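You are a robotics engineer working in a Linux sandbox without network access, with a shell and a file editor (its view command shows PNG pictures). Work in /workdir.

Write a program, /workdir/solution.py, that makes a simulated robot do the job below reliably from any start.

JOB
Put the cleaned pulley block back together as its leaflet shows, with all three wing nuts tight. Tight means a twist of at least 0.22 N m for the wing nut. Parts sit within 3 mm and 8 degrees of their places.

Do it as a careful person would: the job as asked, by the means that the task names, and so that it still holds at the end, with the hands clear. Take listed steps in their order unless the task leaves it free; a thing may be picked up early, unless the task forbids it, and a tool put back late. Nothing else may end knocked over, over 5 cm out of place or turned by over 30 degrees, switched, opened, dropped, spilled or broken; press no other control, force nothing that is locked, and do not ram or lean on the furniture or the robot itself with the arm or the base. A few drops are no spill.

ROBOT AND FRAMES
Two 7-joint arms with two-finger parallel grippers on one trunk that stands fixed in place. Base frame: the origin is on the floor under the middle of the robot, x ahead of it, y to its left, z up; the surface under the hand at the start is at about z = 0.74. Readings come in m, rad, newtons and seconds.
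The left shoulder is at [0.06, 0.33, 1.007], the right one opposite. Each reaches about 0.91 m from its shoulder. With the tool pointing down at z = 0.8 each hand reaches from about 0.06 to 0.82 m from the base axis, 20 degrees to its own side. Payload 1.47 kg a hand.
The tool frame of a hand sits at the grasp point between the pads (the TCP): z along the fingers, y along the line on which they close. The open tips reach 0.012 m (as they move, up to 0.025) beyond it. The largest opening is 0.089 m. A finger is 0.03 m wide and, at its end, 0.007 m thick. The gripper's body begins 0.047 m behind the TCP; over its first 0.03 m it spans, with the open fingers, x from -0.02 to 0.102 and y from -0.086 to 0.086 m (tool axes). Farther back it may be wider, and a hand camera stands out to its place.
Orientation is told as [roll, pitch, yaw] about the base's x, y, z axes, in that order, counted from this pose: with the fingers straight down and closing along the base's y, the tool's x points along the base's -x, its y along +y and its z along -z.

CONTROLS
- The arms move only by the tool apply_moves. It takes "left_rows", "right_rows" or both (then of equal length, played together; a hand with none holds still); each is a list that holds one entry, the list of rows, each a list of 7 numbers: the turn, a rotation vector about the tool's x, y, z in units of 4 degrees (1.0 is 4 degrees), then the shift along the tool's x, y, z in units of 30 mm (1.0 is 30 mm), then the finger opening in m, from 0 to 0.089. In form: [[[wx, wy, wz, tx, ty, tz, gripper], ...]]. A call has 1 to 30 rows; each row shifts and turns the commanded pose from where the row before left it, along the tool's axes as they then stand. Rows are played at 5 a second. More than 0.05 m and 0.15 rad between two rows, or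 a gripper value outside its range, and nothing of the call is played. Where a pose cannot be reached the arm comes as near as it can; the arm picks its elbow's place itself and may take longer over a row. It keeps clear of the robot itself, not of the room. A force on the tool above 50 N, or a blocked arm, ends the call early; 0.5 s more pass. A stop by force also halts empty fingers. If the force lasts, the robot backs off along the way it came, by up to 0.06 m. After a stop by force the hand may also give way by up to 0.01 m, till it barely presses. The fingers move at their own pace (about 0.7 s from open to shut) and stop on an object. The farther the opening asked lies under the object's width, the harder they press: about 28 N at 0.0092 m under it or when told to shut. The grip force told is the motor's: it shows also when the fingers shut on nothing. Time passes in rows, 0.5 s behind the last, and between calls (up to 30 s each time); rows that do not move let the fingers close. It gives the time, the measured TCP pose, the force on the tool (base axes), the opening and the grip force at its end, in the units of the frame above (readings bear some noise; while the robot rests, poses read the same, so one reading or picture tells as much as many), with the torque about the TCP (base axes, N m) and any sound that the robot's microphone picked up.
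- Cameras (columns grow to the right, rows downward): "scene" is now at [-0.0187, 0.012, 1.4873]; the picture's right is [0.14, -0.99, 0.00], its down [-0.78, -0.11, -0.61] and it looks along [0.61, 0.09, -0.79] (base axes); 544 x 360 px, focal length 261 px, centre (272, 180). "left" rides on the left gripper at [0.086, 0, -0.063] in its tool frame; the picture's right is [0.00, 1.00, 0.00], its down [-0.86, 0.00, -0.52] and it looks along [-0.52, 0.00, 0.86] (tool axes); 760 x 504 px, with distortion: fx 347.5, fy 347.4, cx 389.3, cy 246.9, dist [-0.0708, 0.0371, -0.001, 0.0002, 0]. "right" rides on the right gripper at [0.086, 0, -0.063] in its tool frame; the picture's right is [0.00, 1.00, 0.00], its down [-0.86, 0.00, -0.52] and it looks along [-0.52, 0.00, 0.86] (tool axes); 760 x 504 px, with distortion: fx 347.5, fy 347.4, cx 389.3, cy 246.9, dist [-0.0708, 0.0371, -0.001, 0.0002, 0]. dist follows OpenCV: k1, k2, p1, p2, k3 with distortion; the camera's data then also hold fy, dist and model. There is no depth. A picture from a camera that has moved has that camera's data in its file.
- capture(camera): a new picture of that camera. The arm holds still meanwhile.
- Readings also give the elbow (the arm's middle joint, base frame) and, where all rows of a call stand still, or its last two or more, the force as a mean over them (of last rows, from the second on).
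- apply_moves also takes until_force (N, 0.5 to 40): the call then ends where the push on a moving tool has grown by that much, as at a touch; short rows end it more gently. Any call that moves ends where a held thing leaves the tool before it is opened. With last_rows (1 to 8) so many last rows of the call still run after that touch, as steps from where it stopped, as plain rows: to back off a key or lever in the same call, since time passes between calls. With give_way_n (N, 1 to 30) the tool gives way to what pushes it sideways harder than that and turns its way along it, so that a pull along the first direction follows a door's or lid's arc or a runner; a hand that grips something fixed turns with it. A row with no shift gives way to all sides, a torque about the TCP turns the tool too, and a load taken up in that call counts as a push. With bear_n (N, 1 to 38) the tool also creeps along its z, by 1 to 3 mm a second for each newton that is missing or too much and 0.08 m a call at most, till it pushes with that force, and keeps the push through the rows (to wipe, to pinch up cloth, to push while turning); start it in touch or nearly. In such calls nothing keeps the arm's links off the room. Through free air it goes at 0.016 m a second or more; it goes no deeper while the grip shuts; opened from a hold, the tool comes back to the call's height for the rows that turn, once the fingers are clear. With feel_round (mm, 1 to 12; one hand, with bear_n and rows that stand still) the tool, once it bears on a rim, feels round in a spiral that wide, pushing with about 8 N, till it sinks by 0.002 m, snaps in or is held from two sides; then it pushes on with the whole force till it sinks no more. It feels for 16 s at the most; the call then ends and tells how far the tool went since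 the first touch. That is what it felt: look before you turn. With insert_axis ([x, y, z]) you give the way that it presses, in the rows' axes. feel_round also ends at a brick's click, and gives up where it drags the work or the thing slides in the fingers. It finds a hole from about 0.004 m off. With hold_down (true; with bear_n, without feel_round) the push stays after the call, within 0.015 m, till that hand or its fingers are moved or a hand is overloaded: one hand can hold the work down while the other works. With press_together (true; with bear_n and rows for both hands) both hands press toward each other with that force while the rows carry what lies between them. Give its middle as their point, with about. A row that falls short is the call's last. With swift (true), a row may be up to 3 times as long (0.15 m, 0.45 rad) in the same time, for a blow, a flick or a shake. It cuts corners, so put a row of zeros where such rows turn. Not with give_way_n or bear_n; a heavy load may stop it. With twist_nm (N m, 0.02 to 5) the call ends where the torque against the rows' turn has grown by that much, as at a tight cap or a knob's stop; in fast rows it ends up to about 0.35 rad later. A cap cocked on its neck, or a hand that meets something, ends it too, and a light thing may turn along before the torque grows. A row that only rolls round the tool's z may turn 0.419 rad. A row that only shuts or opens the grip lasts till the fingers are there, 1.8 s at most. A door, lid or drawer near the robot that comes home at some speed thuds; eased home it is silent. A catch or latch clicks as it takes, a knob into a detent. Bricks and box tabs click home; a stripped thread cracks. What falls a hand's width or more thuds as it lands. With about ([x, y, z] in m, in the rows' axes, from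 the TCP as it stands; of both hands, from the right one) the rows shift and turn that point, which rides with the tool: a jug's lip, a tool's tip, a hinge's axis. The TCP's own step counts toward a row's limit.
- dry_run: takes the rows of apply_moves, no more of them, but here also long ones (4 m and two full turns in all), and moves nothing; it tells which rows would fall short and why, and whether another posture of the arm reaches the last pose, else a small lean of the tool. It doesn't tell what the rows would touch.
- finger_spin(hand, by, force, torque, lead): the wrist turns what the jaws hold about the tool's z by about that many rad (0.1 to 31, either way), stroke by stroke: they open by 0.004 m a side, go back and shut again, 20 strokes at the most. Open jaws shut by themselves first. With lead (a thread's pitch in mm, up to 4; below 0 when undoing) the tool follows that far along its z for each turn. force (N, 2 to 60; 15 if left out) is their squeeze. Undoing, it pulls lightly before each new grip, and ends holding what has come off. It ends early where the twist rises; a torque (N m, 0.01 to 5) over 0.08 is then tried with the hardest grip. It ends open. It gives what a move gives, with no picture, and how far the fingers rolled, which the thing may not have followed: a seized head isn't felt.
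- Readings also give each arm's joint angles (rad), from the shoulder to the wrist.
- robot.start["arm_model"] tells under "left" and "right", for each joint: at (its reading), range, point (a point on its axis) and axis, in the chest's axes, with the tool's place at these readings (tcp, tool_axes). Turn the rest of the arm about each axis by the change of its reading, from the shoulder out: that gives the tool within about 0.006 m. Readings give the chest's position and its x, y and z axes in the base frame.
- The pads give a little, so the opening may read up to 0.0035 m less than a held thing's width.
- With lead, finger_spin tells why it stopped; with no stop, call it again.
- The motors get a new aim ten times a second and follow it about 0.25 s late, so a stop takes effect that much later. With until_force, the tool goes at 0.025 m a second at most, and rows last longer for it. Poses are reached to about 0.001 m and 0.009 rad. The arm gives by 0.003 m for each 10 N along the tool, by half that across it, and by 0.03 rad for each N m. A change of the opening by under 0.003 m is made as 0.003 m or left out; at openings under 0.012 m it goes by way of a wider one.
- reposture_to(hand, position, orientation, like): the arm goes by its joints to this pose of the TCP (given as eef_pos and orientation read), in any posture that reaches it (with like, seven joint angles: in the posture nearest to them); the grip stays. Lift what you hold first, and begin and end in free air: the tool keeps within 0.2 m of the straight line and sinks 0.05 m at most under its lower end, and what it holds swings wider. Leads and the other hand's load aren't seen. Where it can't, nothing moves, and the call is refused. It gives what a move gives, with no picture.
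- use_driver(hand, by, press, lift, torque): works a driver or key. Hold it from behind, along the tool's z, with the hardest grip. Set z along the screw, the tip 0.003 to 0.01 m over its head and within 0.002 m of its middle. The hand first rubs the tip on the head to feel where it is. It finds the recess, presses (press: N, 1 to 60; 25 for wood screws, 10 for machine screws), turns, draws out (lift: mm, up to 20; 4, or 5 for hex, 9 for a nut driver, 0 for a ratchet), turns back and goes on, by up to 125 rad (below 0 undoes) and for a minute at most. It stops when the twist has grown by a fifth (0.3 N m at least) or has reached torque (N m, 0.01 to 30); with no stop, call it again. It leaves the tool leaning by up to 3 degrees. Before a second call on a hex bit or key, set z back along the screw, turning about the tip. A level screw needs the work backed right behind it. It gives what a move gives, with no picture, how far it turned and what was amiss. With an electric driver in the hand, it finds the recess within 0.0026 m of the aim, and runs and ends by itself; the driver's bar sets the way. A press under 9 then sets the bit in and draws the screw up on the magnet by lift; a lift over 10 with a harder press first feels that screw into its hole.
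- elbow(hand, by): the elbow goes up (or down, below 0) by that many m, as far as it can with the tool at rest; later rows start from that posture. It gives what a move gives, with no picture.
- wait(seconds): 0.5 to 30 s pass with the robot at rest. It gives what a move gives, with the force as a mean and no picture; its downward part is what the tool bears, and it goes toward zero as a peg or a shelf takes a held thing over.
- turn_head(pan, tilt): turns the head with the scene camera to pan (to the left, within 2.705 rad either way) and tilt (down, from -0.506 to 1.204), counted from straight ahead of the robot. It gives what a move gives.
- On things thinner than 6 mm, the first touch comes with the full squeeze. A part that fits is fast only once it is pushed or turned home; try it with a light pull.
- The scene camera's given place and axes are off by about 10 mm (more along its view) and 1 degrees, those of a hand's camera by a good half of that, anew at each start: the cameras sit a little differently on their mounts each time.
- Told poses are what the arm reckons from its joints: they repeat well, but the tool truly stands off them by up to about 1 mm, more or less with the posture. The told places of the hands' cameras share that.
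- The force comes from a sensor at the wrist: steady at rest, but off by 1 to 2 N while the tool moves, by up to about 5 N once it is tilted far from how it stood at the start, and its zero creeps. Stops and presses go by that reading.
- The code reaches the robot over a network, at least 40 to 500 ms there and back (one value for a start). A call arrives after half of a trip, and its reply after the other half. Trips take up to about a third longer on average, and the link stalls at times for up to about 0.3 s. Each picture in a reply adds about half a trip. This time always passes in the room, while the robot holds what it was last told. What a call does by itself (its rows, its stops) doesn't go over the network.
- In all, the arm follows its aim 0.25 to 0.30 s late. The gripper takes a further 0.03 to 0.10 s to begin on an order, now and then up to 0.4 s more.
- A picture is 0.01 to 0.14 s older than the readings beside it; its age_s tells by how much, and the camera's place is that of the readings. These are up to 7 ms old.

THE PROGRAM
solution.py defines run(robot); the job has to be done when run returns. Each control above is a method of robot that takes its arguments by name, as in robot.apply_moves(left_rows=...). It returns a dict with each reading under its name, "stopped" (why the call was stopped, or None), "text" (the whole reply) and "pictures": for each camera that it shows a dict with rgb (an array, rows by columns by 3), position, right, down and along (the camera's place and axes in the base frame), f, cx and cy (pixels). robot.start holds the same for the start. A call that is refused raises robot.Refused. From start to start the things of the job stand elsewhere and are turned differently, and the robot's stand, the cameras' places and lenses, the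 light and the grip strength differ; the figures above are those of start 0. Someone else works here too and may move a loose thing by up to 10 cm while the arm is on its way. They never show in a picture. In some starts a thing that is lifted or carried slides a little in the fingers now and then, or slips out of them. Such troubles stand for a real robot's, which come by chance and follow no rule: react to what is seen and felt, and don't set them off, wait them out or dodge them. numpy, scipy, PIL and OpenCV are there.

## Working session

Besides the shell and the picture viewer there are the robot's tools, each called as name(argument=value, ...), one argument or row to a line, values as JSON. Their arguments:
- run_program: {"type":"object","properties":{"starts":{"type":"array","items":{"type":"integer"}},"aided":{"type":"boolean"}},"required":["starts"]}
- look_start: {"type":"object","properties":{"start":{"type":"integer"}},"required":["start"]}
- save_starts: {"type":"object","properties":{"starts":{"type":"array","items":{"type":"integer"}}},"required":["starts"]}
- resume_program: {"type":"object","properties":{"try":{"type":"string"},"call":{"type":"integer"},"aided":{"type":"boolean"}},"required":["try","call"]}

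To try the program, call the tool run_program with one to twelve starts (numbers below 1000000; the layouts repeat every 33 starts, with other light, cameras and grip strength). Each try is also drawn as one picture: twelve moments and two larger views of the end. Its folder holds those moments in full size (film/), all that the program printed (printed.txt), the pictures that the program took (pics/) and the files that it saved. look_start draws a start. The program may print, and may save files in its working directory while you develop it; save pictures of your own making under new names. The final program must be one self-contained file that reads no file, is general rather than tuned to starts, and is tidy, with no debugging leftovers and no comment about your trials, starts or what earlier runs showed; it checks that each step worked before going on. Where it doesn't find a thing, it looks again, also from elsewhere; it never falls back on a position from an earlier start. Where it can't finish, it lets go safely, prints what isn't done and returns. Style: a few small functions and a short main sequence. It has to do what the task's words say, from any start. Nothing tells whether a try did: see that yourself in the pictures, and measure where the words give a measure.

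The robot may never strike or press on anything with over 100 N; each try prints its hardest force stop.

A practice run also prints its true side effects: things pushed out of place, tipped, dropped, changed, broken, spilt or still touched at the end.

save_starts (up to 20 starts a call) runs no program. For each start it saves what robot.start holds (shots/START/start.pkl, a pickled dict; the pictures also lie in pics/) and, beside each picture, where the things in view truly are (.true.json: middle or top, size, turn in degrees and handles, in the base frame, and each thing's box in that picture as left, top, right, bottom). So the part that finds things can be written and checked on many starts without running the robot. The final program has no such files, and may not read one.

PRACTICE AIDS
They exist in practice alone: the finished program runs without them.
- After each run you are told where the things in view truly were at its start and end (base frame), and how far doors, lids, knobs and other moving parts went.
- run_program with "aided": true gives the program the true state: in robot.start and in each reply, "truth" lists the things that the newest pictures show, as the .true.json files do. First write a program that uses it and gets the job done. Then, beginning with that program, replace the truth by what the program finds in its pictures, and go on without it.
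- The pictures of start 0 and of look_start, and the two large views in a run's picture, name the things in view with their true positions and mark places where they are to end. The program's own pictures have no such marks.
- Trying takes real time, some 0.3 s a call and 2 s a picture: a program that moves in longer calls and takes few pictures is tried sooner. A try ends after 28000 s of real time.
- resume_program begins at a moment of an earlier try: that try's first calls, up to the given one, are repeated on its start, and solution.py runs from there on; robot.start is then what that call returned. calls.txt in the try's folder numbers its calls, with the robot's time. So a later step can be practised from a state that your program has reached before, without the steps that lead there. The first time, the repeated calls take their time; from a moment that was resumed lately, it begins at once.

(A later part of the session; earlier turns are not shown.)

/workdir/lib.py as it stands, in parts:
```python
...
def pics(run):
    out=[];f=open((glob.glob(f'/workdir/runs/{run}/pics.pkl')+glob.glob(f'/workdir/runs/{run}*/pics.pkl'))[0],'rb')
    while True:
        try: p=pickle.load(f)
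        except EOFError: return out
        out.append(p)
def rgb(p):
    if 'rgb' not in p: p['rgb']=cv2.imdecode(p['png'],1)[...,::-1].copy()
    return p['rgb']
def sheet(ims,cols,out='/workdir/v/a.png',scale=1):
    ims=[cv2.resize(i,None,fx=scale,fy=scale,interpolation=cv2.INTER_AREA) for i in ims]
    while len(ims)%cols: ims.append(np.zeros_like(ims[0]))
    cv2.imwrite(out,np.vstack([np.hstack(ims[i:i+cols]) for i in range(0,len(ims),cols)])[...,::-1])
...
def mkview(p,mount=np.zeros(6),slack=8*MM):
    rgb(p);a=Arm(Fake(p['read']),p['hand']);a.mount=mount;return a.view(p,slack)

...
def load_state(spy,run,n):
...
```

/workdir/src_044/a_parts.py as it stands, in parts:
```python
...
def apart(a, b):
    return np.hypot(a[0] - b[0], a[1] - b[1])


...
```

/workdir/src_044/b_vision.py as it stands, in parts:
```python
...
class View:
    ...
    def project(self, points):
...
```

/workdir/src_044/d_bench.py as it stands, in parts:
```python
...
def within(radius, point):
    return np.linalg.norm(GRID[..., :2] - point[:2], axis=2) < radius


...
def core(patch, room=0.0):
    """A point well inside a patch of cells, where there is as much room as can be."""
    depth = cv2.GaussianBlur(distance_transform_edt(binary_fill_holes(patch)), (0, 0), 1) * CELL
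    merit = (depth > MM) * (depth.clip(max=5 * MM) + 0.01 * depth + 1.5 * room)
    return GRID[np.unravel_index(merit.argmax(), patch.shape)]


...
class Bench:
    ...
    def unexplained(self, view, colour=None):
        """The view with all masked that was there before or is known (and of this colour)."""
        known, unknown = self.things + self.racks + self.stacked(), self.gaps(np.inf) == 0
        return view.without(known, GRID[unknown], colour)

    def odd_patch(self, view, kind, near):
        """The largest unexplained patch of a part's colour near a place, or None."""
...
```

run_program(
  starts=[519,224,552,11],
)

```text
start 519: the program ran to its end; ended at 1201 s after 580 calls; force stops 0; side effects: none; picture: runs/047_start519/film.png
truly, at the start (base frame, m): red pinned cheek plate middle [0.61, 0.079, 0.77], turned -93.0 degrees; grooved sheave middle [0.519, 0.115, 0.748], turned 138.0 degrees; tall black spacer middle [0.562, -0.054, 0.749], turned -47.0 degrees; short silver collar middle [0.852, -0.106, 0.746], turned 171.0 degrees; grooved sheave middle [0.465, 0.326, 0.748], turned 3.0 degrees; brass bush middle [0.742, 0.238, 0.749], turned 19.0 degrees; tall black spacer middle [0.746, 0.14, 0.749], turned 56.0 degrees; short silver collar middle [0.719, -0.056, 0.746], turned 62.0 degrees; yellow hook middle [0.646, 0.22, 0.748], turned 10.0 degrees; grey middle plate middle [0.677, -0.182, 0.756], turned -98.0 degrees; red cover plate middle [0.768, -0.181, 0.756], turned -98.0 degrees; wide washer middle [0.697, 0.145, 0.756], turned -87.0 degrees; wide washer middle [0.699, 0.09, 0.756], turned -87.0 degrees; wide washer middle [0.702, 0.035, 0.756], turned -87.0 degrees; wing nut middle [0.434, 0.16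, 0.749], turned 9.0 degrees; wing nut middle [0.529, -0.107, 0.749], turned 11.0 degrees
truly, at the end (base frame, m): red pinned cheek plate middle [0.471, 0.029, 0.77], turned -55.0 degrees; yellow hook middle [0.521, -0.044, 0.765], turned 125.0 degrees; grey middle plate middle [0.453, 0.054, 0.765], turned 125.0 degrees; red cover plate middle [0.471, 0.029, 0.787], turned 125.0 degrees; wide washer middle [0.502, -0.017, 0.791], turned 22.0 degrees; wide washer middle [0.471, 0.028, 0.791], turned 22.0 degrees; wide washer middle [0.44, 0.073, 0.791], turned 23.0 degrees; wing nut middle [0.439, 0.074, 0.801], turned 130.0 degrees; wing nut middle [0.503, -0.016, 0.801], turned -166.0 degrees; wing nut middle [0.471, 0.029, 0.801], turned -133.0 degrees; rusty size twenty-four socket middle [0.515, -0.435, 0.758], turned -90.0 degrees; rusty size fourteen socket middle [0.515, -0.5, 0.753], turned -90.0 degrees; rusty size seventeen socket middle [0.515, -0.37, 0.754], turned -90.0 degrees; rusty size twelve socket middle [0.58, -0.435, 0.752], turned -90.0 degrees; rusty size twenty-two socket middle [0.58, -0.5, 0.756], turned -90.0 degrees; rusty size nineteen socket middle [0.58, -0.37, 0.755], turned -90.0 degrees
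The pulley block is together and its three wing nuts are tight.

start 224: the program ran to its end; ended at 1157 s after 578 calls; force stops 0; side effects: none; picture: runs/047_start224/film.png
truly, at the start (base frame, m): red pinned cheek plate middle [0.517, 0.136, 0.77], turned 49.0 degrees; grooved sheave middle [0.637, 0.317, 0.748], turned -125.0 degrees; brass bush middle [0.695, 0.122, 0.749], turned 139.0 degrees; tall black spacer middle [0.541, -0.038, 0.749], turned -103.0 degrees; short silver collar middle [0.587, -0.24, 0.746], turned 9.0 degrees; grooved sheave middle [0.495, 0.312, 0.748], turned 29.0 degrees; brass bush middle [0.679, 0.24, 0.749], turned 129.0 degrees; tall black spacer middle [0.692, 0.03, 0.749], turned -150.0 degrees; short silver collar middle [0.825, -0.083, 0.746], turned -19.0 degrees; yellow hook middle [0.523, 0.398, 0.748], turned -178.0 degrees; grey middle plate middle [0.667, -0.216, 0.756], turned -87.0 degrees; red cover plate middle [0.756, -0.199, 0.756], turned -87.0 degrees; wide washer middle [0.644, 0.175, 0.756], turned -88.0 degrees; wide washer middle [0.646, 0.12, 0.756], turned -88.0 degrees; wide washer middle [0.647, 0.065, 0.756], turned -88.0 degrees; wing nut middle [0.366, -0.138, 0.749], turned -168.0 degrees
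truly, at the end (base frame, m): red pinned cheek plate middle [0.429, 0.031, 0.77], turned -147.0 degrees; yellow hook middle [0.503, 0.079, 0.765], turned -145.0 degrees; grey middle plate middle [0.402, 0.014, 0.765], turned -147.0 degrees; red cover plate middle [0.428, 0.031, 0.787], turned -147.0 degrees; wide washer middle [0.382, 0.001, 0.791], turned 135.0 degrees; wide washer middle [0.474, 0.061, 0.791], turned 136.0 degrees; wide washer middle [0.429, 0.03, 0.791], turned 134.0 degrees; wing nut middle [0.429, 0.031, 0.801], turned -168.0 degrees; rusty size twenty-four socket middle [0.515, -0.435, 0.758], turned -90.0 degrees; rusty size fourteen socket middle [0.515, -0.5, 0.753], turned -90.0 degrees; rusty size seventeen socket middle [0.515, -0.37, 0.754], turned -90.0 degrees; rusty size twelve socket middle [0.58, -0.435, 0.752], turned -90.0 degrees; rusty size twenty-two socket middle [0.58, -0.5, 0.756], turned -90.0 degrees; rusty size nineteen socket middle [0.58, -0.37, 0.755], turned -90.0 degrees; long grey tube middle [0.66, -0.52, 0.762], turned -90.0 degrees; short black collar middle [0.66, -0.455, 0.747], turned -90.0 degrees
The pulley block is together and its three wing nuts are tight.

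start 552: the program ran to its end; ended at 1271 s after 613 calls; force stops 0; side effects: none; picture: runs/047_start552/film.png
truly, at the start (base frame, m): red pinned cheek plate middle [0.61, 0.079, 0.77], turned -93.0 degrees; grooved sheave middle [0.519, 0.115, 0.748], turned 138.0 degrees; brass bush middle [0.735, 0.431, 0.749], turned 26.0 degrees; tall black spacer middle [0.562, -0.054, 0.749], turned -47.0 degrees; short silver collar middle [0.852, -0.106, 0.746], turned 171.0 degrees; grooved sheave middle [0.465, 0.326, 0.748], turned 3.0 degrees; brass bush middle [0.742, 0.238, 0.749], turned 19.0 degrees; tall black spacer middle [0.746, 0.14, 0.749], turned 56.0 degrees; short silver collar middle [0.719, -0.056, 0.746], turned 62.0 degrees; yellow hook middle [0.646, 0.22, 0.748], turned 10.0 degrees; grey middle plate middle [0.677, -0.182, 0.756], turned -98.0 degrees; red cover plate middle [0.768, -0.181, 0.756], turned -98.0 degrees; wide washer middle [0.697, 0.145, 0.756], turned -87.0 degrees; wide washer middle [0.699, 0.09, 0.756], turned -87.0 degrees; wide washer middle [0.702, 0.035, 0.756], turned -87.0 degrees; wing nut middle [0.434, 0.16, 0.749], turned 9.0 degrees
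truly, at the end (base frame, m): red pinned cheek plate middle [0.462, -0.005, 0.77], turned -39.0 degrees; yellow hook middle [0.392, 0.049, 0.765], turned -35.0 degrees; grey middle plate middle [0.487, -0.025, 0.765], turned -38.0 degrees; red cover plate middle [0.462, -0.005, 0.787], turned 141.0 degrees; wide washer middle [0.462, -0.005, 0.791], turned 46.0 degrees; wide washer middle [0.419, 0.03, 0.791], turned 35.0 degrees; wide washer middle [0.505, -0.039, 0.791], turned 44.0 degrees; wing nut middle [0.505, -0.039, 0.801], turned 131.0 degrees; wing nut middle [0.419, 0.03, 0.801], turned 118.0 degrees; wing nut middle [0.462, -0.005, 0.801], turned -158.0 degrees; rusty size twenty-four socket middle [0.515, -0.435, 0.758], turned -90.0 degrees; rusty size fourteen socket middle [0.515, -0.5, 0.753], turned -90.0 degrees; rusty size seventeen socket middle [0.515, -0.37, 0.754], turned -90.0 degrees; rusty size twelve socket middle [0.58, -0.435, 0.752], turned -90.0 degrees; rusty size twenty-two socket middle [0.58, -0.5, 0.756], turned -90.0 degrees; rusty size nineteen socket middle [0.58, -0.37, 0.755], turned -90.0 degrees
The pulley block is together and its three wing nuts are tight.

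start 11: the program ran to its end; ended at 4236 s after 1429 calls; force stops 0; side effects: none; picture: runs/047_start11/film.png
truly, at the start (base frame, m): red pinned cheek plate middle [0.621, 0.411, 0.77], turned -85.0 degrees; grooved sheave middle [0.707, 0.537, 0.748], turned 68.0 degrees; brass bush middle [0.754, 0.374, 0.749], turned -109.0 degrees; tall black spacer middle [0.617, 0.532, 0.749], turned 105.0 degrees; short silver collar middle [0.649, 0.106, 0.746], turned 60.0 degrees; grooved sheave middle [0.498, 0.475, 0.748], turned -66.0 degrees; brass bush middle [0.697, 0.401, 0.749], turned -155.0 degrees; tall black spacer middle [0.649, 0.184, 0.749], turned -98.0 degrees; short silver collar middle [0.569, 0.104, 0.746], turned -63.0 degrees; yellow hook middle [0.461, 0.371, 0.748], turned -155.0 degrees; grey middle plate middle [0.641, -0.117, 0.756], turned -76.0 degrees; red cover plate middle [0.725, -0.082, 0.756], turned -76.0 degrees; wide washer middle [0.739, 0.243, 0.756], turned -107.0 degrees; wide washer middle [0.707, 0.138, 0.756], turned -107.0 degrees; wing nut middle [0.542, -0.01, 0.749], turned -123.0 degrees; wing nut middle [0.498, 0.142, 0.749], turned 146.0 degrees
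truly, at the end (base frame, m): red pinned cheek plate middle [0.442, -0.004, 0.77], turned 76.0 degrees; yellow hook middle [0.464, 0.081, 0.765], turned -103.0 degrees; grey middle plate middle [0.435, -0.035, 0.765], turned -104.0 degrees; red cover plate middle [0.442, -0.005, 0.787], turned -104.0 degrees; rusty size fourteen socket middle [0.565, -0.4, 0.753], turned -90.0 degrees; rusty size twenty-four socket middle [0.565, -0.335, 0.758], turned -90.0 degrees; rusty size twenty-two socket middle [0.63, -0.4, 0.756], turned -90.0 degrees; rusty size seventeen socket middle [0.565, -0.27, 0.754], turned -90.0 degrees; white rack base middle [0.62, -0.55, 0.792], turned -90.0 degrees; rusty size twelve socket middle [0.63, -0.335, 0.752], turned -90.0 degrees; rusty size nineteen socket middle [0.63, -0.27, 0.755], turned -90.0 degrees; long grey tube middle [0.71, -0.42, 0.762], turned -90.0 degrees; short black collar middle [0.71, -0.355, 0.747], turned -90.0 degrees; orange lifting handle middle [0.74, -0.5, 0.757], turned -90.0 degrees
Stopped: no wing nut is to be seen. Not done: start the wing nut on the tie pin; tighten the wing nut on the tie pin; retighten the wing nut on the hook pin; retighten the wing nut on the middle pin; retighten the wing nut on the tie pin.
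```

```bash
cd /workdir && ./lg 047_start11 | grep -v -e locate -e twist -e stroke | cut -c1-170 | awk 'NR<=3 || /TROUBLE|STATE|drag|rummage|put down/' | head -90
```

```text
[23] survey [('collar', 567.0, 110.0, 0.95), ('collar', 647.0, 110.0, 0.94), ('washer', 704.0, 140.0, 0.98), ('washer', 721.0, 194.0, 0.97), ('washer', 738.0, 247.0, 0.96
[23] STATE survey  t 58.0
[29] hover cheek plate False left 0.0 0.0 0.95 [ 0.   -1.72  0.    0.  ]
[35] put down cheek plate True [ 439.71   -0.58  739.4  -270.34]
[74] STATE set_up_block  t 190.2
[82] TROUBLE the collar has been moved
[100] STATE fit collar 1 5 t 251.8
[118] STATE fit spacer -1 5 t 295.8
[130] TROUBLE the bush has not gone down its pin
[134] STATE fit bush 0 5 t 332.1
[151] STATE fit sheave 0 5 t 376.8
[171] STATE fit hook 1 17 t 427.4
[187] STATE fit middle plate 0 23 t 466.0
[204] STATE fit collar 1 33 t 508.3
[223] STATE fit spacer -1 27 t 553.6
[256] rummage bush [439.95  -4.32 740.  ] False
[258] rummage bush [441.07  -3.78 740.  ] False
[275] STATE fit bush 0 27 t 690.9
[292] STATE fit sheave 0 27 t 735.8
[308] STATE fit cover plate 0 45 t 774.8
[324] STATE fit washer 1 50 t 812.3
[337] STATE fit washer 0 50 t 841.5
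[350] STATE fit washer -1 50 t 871.8
[360] TROUBLE the right arm has not got where it was sent
[390] rummage wing nut [480.79  26.94 740.  ] (np.int64(192), array([468.,  24., 750.]))
[392] rummage wing nut [468.  24. 750.] (np.int64(152), array([470.,  22., 750.]))
[394] rummage wing nut [470.  22. 750.] (np.int64(164), array([470.,  24., 750.]))
[396] drag [45.  0.] [ 0.16 -0.03 50.31 -0.01 -0.11] [-0.3 -0.4  1.5]
[397] dragged None [53.56 53.27  6.91 -0.01 -0.11] [ 0.2 -0.7 -0.1]
[424] rummage wing nut [527.56  79.27 740.  ] (np.int64(92), array([468.,  22., 750.]))
[426] rummage wing nut [468.  22. 750.] (np.int64(156), array([470.,  22., 750.]))
[428] rummage wing nut [470.  22. 750.] (np.int64(164), array([468.,  24., 750.]))
[430] drag [15.  0.] [-0.24 -0.93 42.1  -0.21  0.11] [-0.4 -0.5  1.4]
[431] dragged None [71.86 18.87  2.3  -0.09  0.11] [ 0.1 -0.6 -0.1]
[459] rummage wing nut [545.86  44.87 740.  ] False
[464] rummage wing nut [441.78  -4.34 740.  ] False
[481] STATE start_nut 1 t 1243.0
[534] STATE screw_down 1 t 1359.3
[548] STATE start_nut 0 t 1392.7
[605] STATE screw_down 0 t 1517.5
[672] TROUBLE no wing nut is to be seen
[740] TROUBLE no wing nut is to be seen
[809] TROUBLE no wing nut is to be seen
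[880] TROUBLE no wing nut is to be seen
[948] TROUBLE no wing nut is to be seen
[1016] TROUBLE no wing nut is to be seen
[1084] TROUBLE no wing nut is to be seen
[1152] TROUBLE no wing nut is to be seen
[1220] TROUBLE no wing nut is to be seen
[1289] TROUBLE no wing nut is to be seen
[1360] TROUBLE no wing nut is to be seen
[1428] TROUBLE no wing nut is to be seen
```

View /workdir/runs/047_start11/film.png

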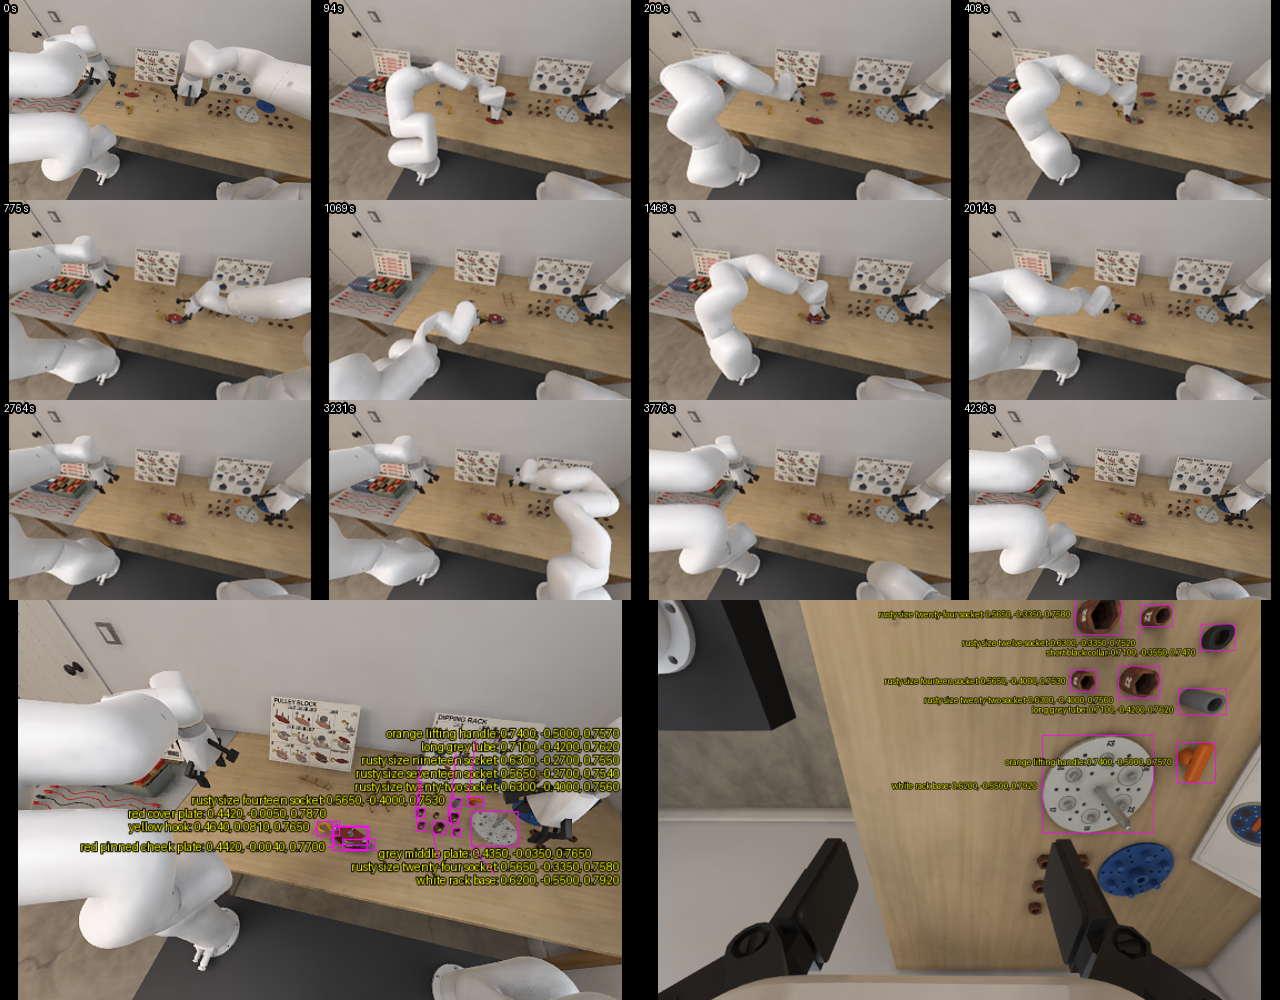

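```bash
cd /workdir && ./rng 047_start11 356 362 | cut -c1-200; ./rng 047_start11 394 398| cut -c1-200; ./rng 047_start11 428 433| cut -c1-200; cat > t24.py <<'E'
from lib import *
P=pics('047_start11')
job=load_state(None,'047_start11',350)
ims=[]
for n in (362,390,394,400,424,428,434,459,464,481):
    p=min(P,key=lambda p:(p['n']<n)*1000+abs(p['n']-n))
    arm=job.arms[p['hand']=='right'];v=mkview(p,arm.mount)
    uv=v.project(np.array([0.47,0.02,0.76]));c=np.round(uv).astype(int);h=110;size=440;sc=size/2/h
    im=cv2.warpAffine(rgb(p),np.array([[sc,0,-(c[0]-h)*sc],[0,sc,-(c[1]-h)*sc]]),(size,size),flags=cv2.INTER_CUBIC)
    cv2.putText(im,f"{p['n']} {p['hand']}",(5,20),0,0.7,(0,255,0),2);ims.append(im)
sheet(ims,4)
E
python t24.py
```

```text
[356]  r 10  [0.5415, -0.0105, 0.7966] [0.0, 0.2, -122.5] F [0.6, 0.4, 0.0] w 0.0272 0.1 q [1.0, 0.63, -0.48, 1.76, 0.38, 0.84, -0.66] t 889.2 
[357] hover wing nut False right 0.0 180.0 0.91 [0.6 0.6 0.  0. ]
[358]  r 7 {'until_force': 6} [0.5418, -0.01, 0.7668] [-0.1, 0.1, -122.0] F [0.7, 0.2, 0.1] w 0.0272 0.1 q [1.0, 0.69, -0.48, 1.76, 0.43, 0.79, -0.7] t 892.3 
[359]  r 2  [0.5418, -0.01, 0.7667] [-0.1, 0.1, -122.0] F [0.7, 0.2, -0.1] w 0.0153 27.5 q [1.0, 0.69, -0.48, 1.76, 0.43, 0.79, -0.7] t 893.6 
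[359] gripped 0.0153 [-0.2   0.19 -0.31  0.23  0.11]
[360]  r 20  [0.4801, 0.0271, 0.8379] [0.0, -0.1, -75.6] F [0.7, 0.2, -0.3] w 0.0 20.9 q [1.05, 0.45, -0.39, 1.87, 0.22, 0.87, -1.26] t 896.9 STOP12 the held thing left the tool; the commanded
[360] TROUBLE the right arm has not got where it was sent
[361]  r 2  [0.4801, 0.0273, 0.838] [-0.1, -0.1, -75.6] F [0.7, 0.2, -0.1] w 0.0082 0.0 q [1.05, 0.45, -0.38, 1.87, 0.22, 0.87, -1.26] t 898.5 
[362]  r 5  [0.48, 0.0273, 0.8599] [-0.1, -0.1, -75.6] F [0.7, 0.0, -0.1] w 0.0082 0.1 q [1.05, 0.41, -0.39, 1.85, 0.19, 0.92, -1.25] t 900.5 

[394] rummage wing nut [470.  22. 750.] (np.int64(164), array([470.,  24., 750.]))
[395]  l 11  [0.4742, 0.0264, 0.8448] [-0.2, 0.1, 135.3] F [-0.1, -0.5, 0.0] w 0.0 23.0 q [0.46, 0.3, 0.18, 2.04, -0.08, 0.81, -0.09] t 1000.9 
[396]  l 21 {'until_force': 4} [0.4737, 0.0264, 0.8151] [0.0, -0.1, 135.0] F [-0.3, -0.4, 1.5] w 0.0 22.3 q [0.46, 0.36, 0.18, 2.05, -0.09, 0.74, -0.09] t 1003.8 STOP10  changed by as much as 
[396] drag [45.  0.] [ 0.16 -0.03 50.31 -0.01 -0.11] [-0.3 -0.4  1.5]
[397]  l 30 {'bear_n': 5} [0.5271, 0.0797, 0.7717] [0.0, -0.1, 135.0] F [0.2, -0.7, -0.1] w 0.0 22.6 q [0.36, 0.49, 0.13, 2.0, -0.1, 0.66, -0.22] t 1010.8 
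[397] dragged None [53.56 53.27  6.91 -0.01 -0.11] [ 0.2 -0.7 -0.1]
[398]  l 5  [0.5266, 0.0796, 0.8603] [0.0, -0.1, 135.0] F [0.1, -0.4, -0.1] w 0.0 22.7 q [0.35, 0.32, 0.16, 1.95, -0.07, 0.87, -0.25] t 1012.8 

[428] rummage wing nut [470.  22. 750.] (np.int64(164), array([468.,  24., 750.]))
[429]  l 15  [0.4729, 0.0255, 0.8437] [0.0, 0.1, 104.8] F [0.3, -0.6, -0.1] w 0.0 22.8 q [0.87, 0.31, -0.25, 2.04, 0.1, 0.81, -0.75] t 1095.1 
[430]  l 20 {'until_force': 4} [0.4733, 0.0255, 0.8069] [0.1, 0.1, 104.8] F [-0.4, -0.5, 1.4] w 0.0 22.9 q [0.85, 0.38, -0.23, 2.06, 0.13, 0.72, -0.77] t 1098.3 STOP12  changed by as much as 
[430] drag [15.  0.] [-0.24 -0.93 42.1  -0.21  0.11] [-0.4 -0.5  1.4]
[431]  l 30 {'bear_n': 5} [0.5454, 0.0453, 0.7671] [0.0, 0.1, 104.9] F [0.1, -0.6, -0.1] w 0.0 23.3 q [0.72, 0.59, -0.2, 1.85, 0.18, 0.72, -0.9] t 1105.3 
[431] dragged None [71.86 18.87  2.3  -0.09  0.11] [ 0.1 -0.6 -0.1]
[432]  l 6  [0.5451, 0.045, 0.8597] [0.0, 0.1, 104.9] F [-0.3, -0.7, -0.3] w 0.0 22.6 q [0.73, 0.43, -0.22, 1.8, 0.12, 0.92, -0.86] t 1107.4 
[433]  l 16  [0.4408, 0.0557, 0.8608] [0.1, 19.9, 90.5] F [0.3, -0.4, 0.0] w 0.0877 0.1 q [0.61, 0.06, -0.07, 2.36, 0.55, 0.61, -1.46] t 1112.2 
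```

View /workdir/v/a.png

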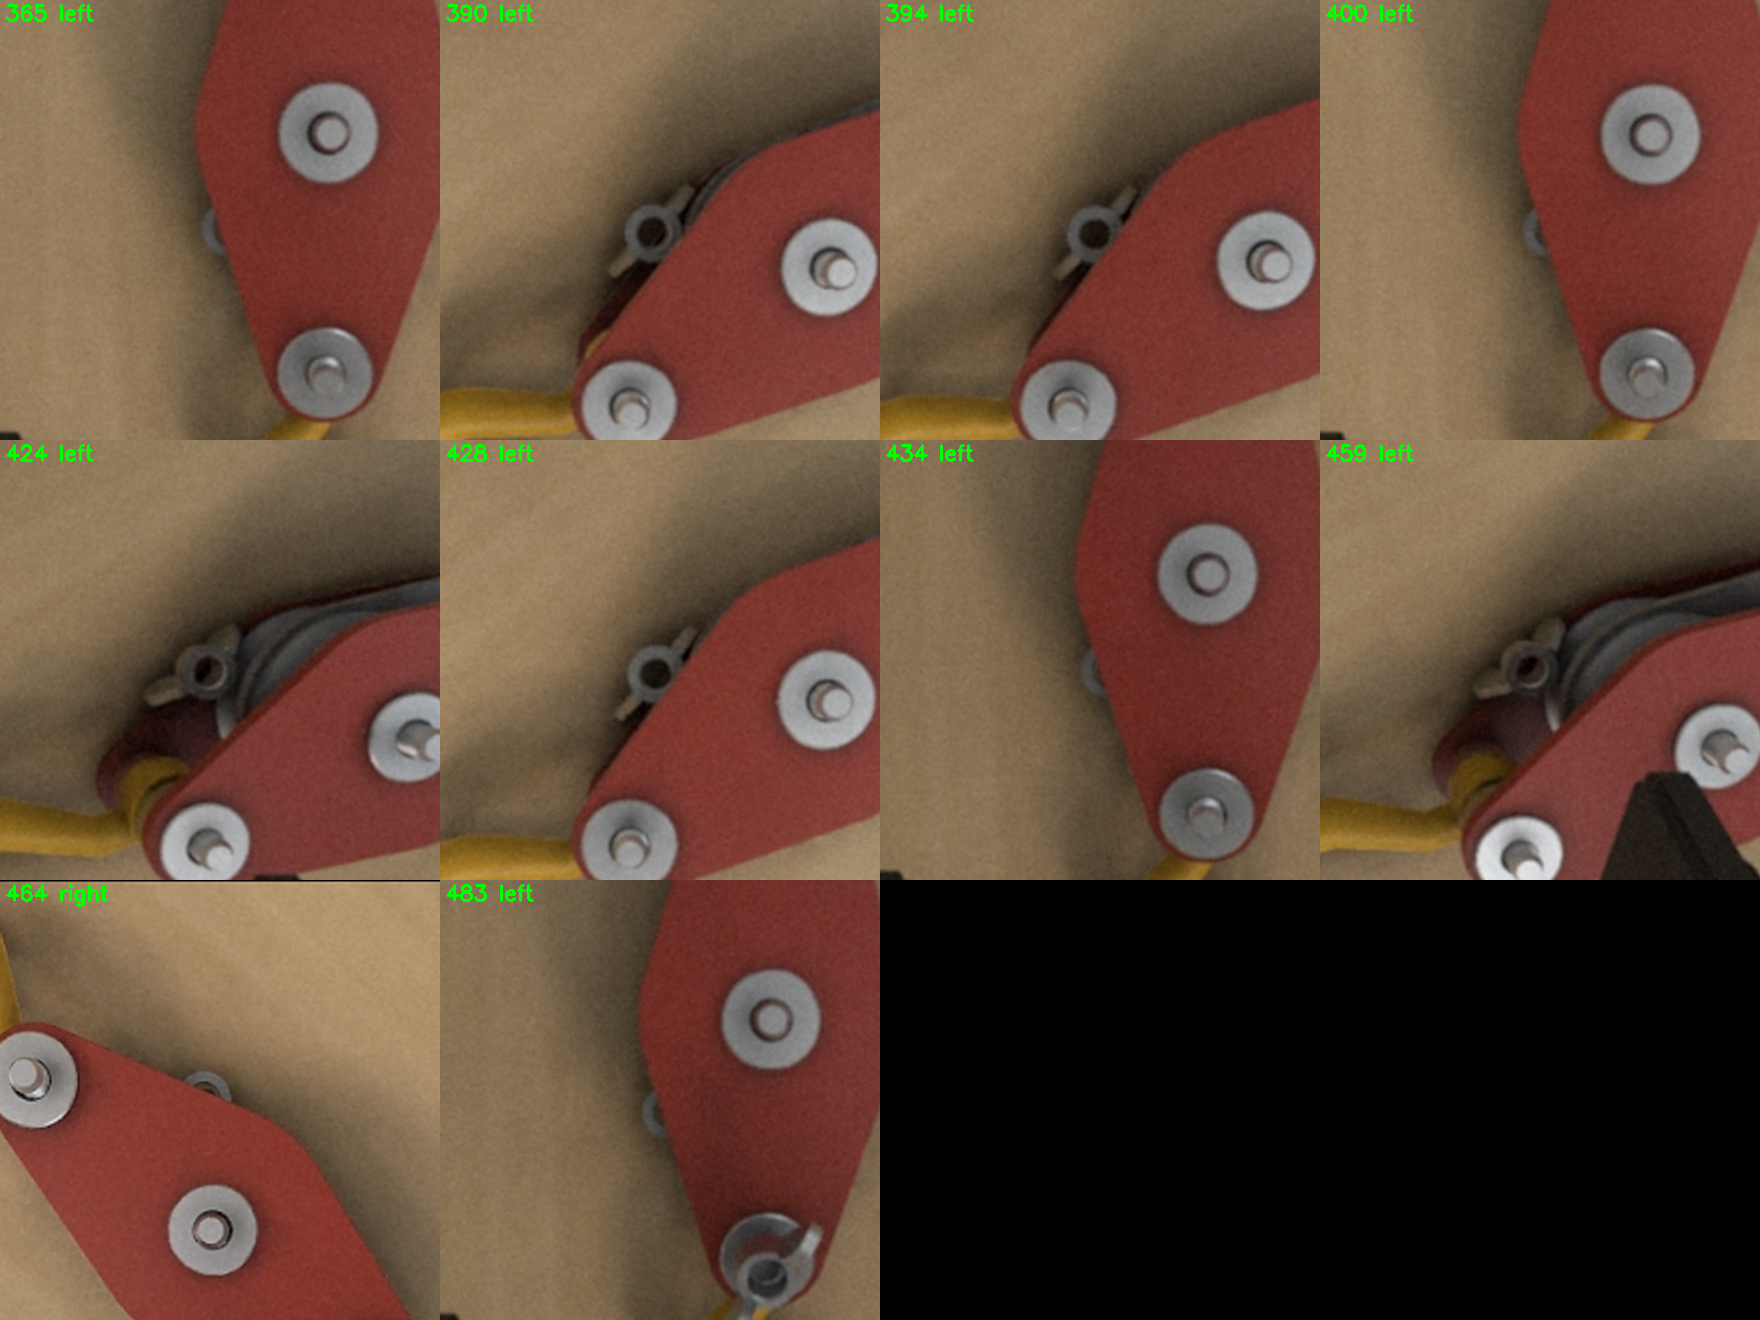

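```bash
cd /workdir && sed -n 60,84p src/b_vision.py; cat > t25.py <<'E'
from lib import *
P=pics('047_start11')
job=load_state(None,'047_start11',350);B=job.bench
B.things=[t for t in B.things if apart(t.pose,[0.542,-0.01])>0.02];B.bare|=within(0.03,np.array([0.542,-0.01]))
ims=[];ims2=[]
for n in (390,424,459,464):
    p=min(P,key=lambda p:(p['n']<n)*1000+abs(p['n']-n))
    arm=job.arms[p['hand']=='right'];v=mkview(p,arm.mount,2*MM)
    u=B.unexplained(v,'grey');pt=B.odd_patch(v,NUT,np.array([0.5,0.03]));print(n,None if pt is None else (pt.sum()*4,core(pt)),NUT.area*1e6*0.15)
    uv=v.project(np.array([0.47,0.02,0.76]));c=np.round(uv).astype(int);h=70;size=400;sc=size/2/h
    M=np.array([[sc,0,-(c[0]-h)*sc],[0,sc,-(c[1]-h)*sc]])
    im=(rgb(p)*(0.45+0.55*u.layers['clear'][...,None])).astype(np.uint8)
    g=np.dstack([(u.layers['grey']>0.7)*255,np.clip(u.layers['grey'],0,1)*200,u.layers['clear']*120]).astype(np.uint8)
    ims.append(cv2.warpAffine(im,M,(size,size),flags=cv2.INTER_CUBIC));ims2.append(cv2.warpAffine(g,M,(size,size),flags=cv2.INTER_NEAREST))
sheet(ims+ims2,4)
E
python t25.py
```

```text
        column, row = self.project(points).astype(int).clip(0, np.array(spots.shape[::-1]) - 1).T
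        spots[row, column] = 0
        view.layers = {**self.layers, "clear": cv2.erode(spots, np.ones((5, 5)))}
        for thing in sorted(things, key=lambda thing: thing.pose[2] + thing.kind.top):
            for xy, normals in thing.kind.outlines:
                masked = colour in (None, thing.kind.colour)
                ring = in_space(xy + (2 if masked else -2) * MM * normals)
                body = np.vstack([ring + [0, 0, thing.kind.top]] + [ring] * masked)
                view.hide(placed(body, thing.pose), int(not masked))
        view.layers["clear"] *= self.layers["clear"]
        return view

    def sample(self, points, *names):
        """The named layers where a grid of points shows."""
        pixels = self.project(points).astype(np.float32)
        return [cv2.remap(self.layers[name], pixels, None, cv2.INTER_LINEAR) for name in names]


def level_grid(xs, ys, z):
    return np.stack(np.meshgrid(xs, ys, z), -1)[:, :, 0]


def match(view, kind, pose, reach, turn=np.pi):
    """The pose within reach and turn at which the picture's edges run most like the part's."""
    cell = np.clip(kind.radius / 40, 0.6 * MM, 2 * MM) if kind is not PINS else 0.5 * MM
390 (np.int64(192), array([0.47, 0.02, 0.75])) 27.29093443505307
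424 (np.int64(92), array([0.47, 0.02, 0.75])) 27.29093443505307
459 None 27.29093443505307
464 None 27.29093443505307
```

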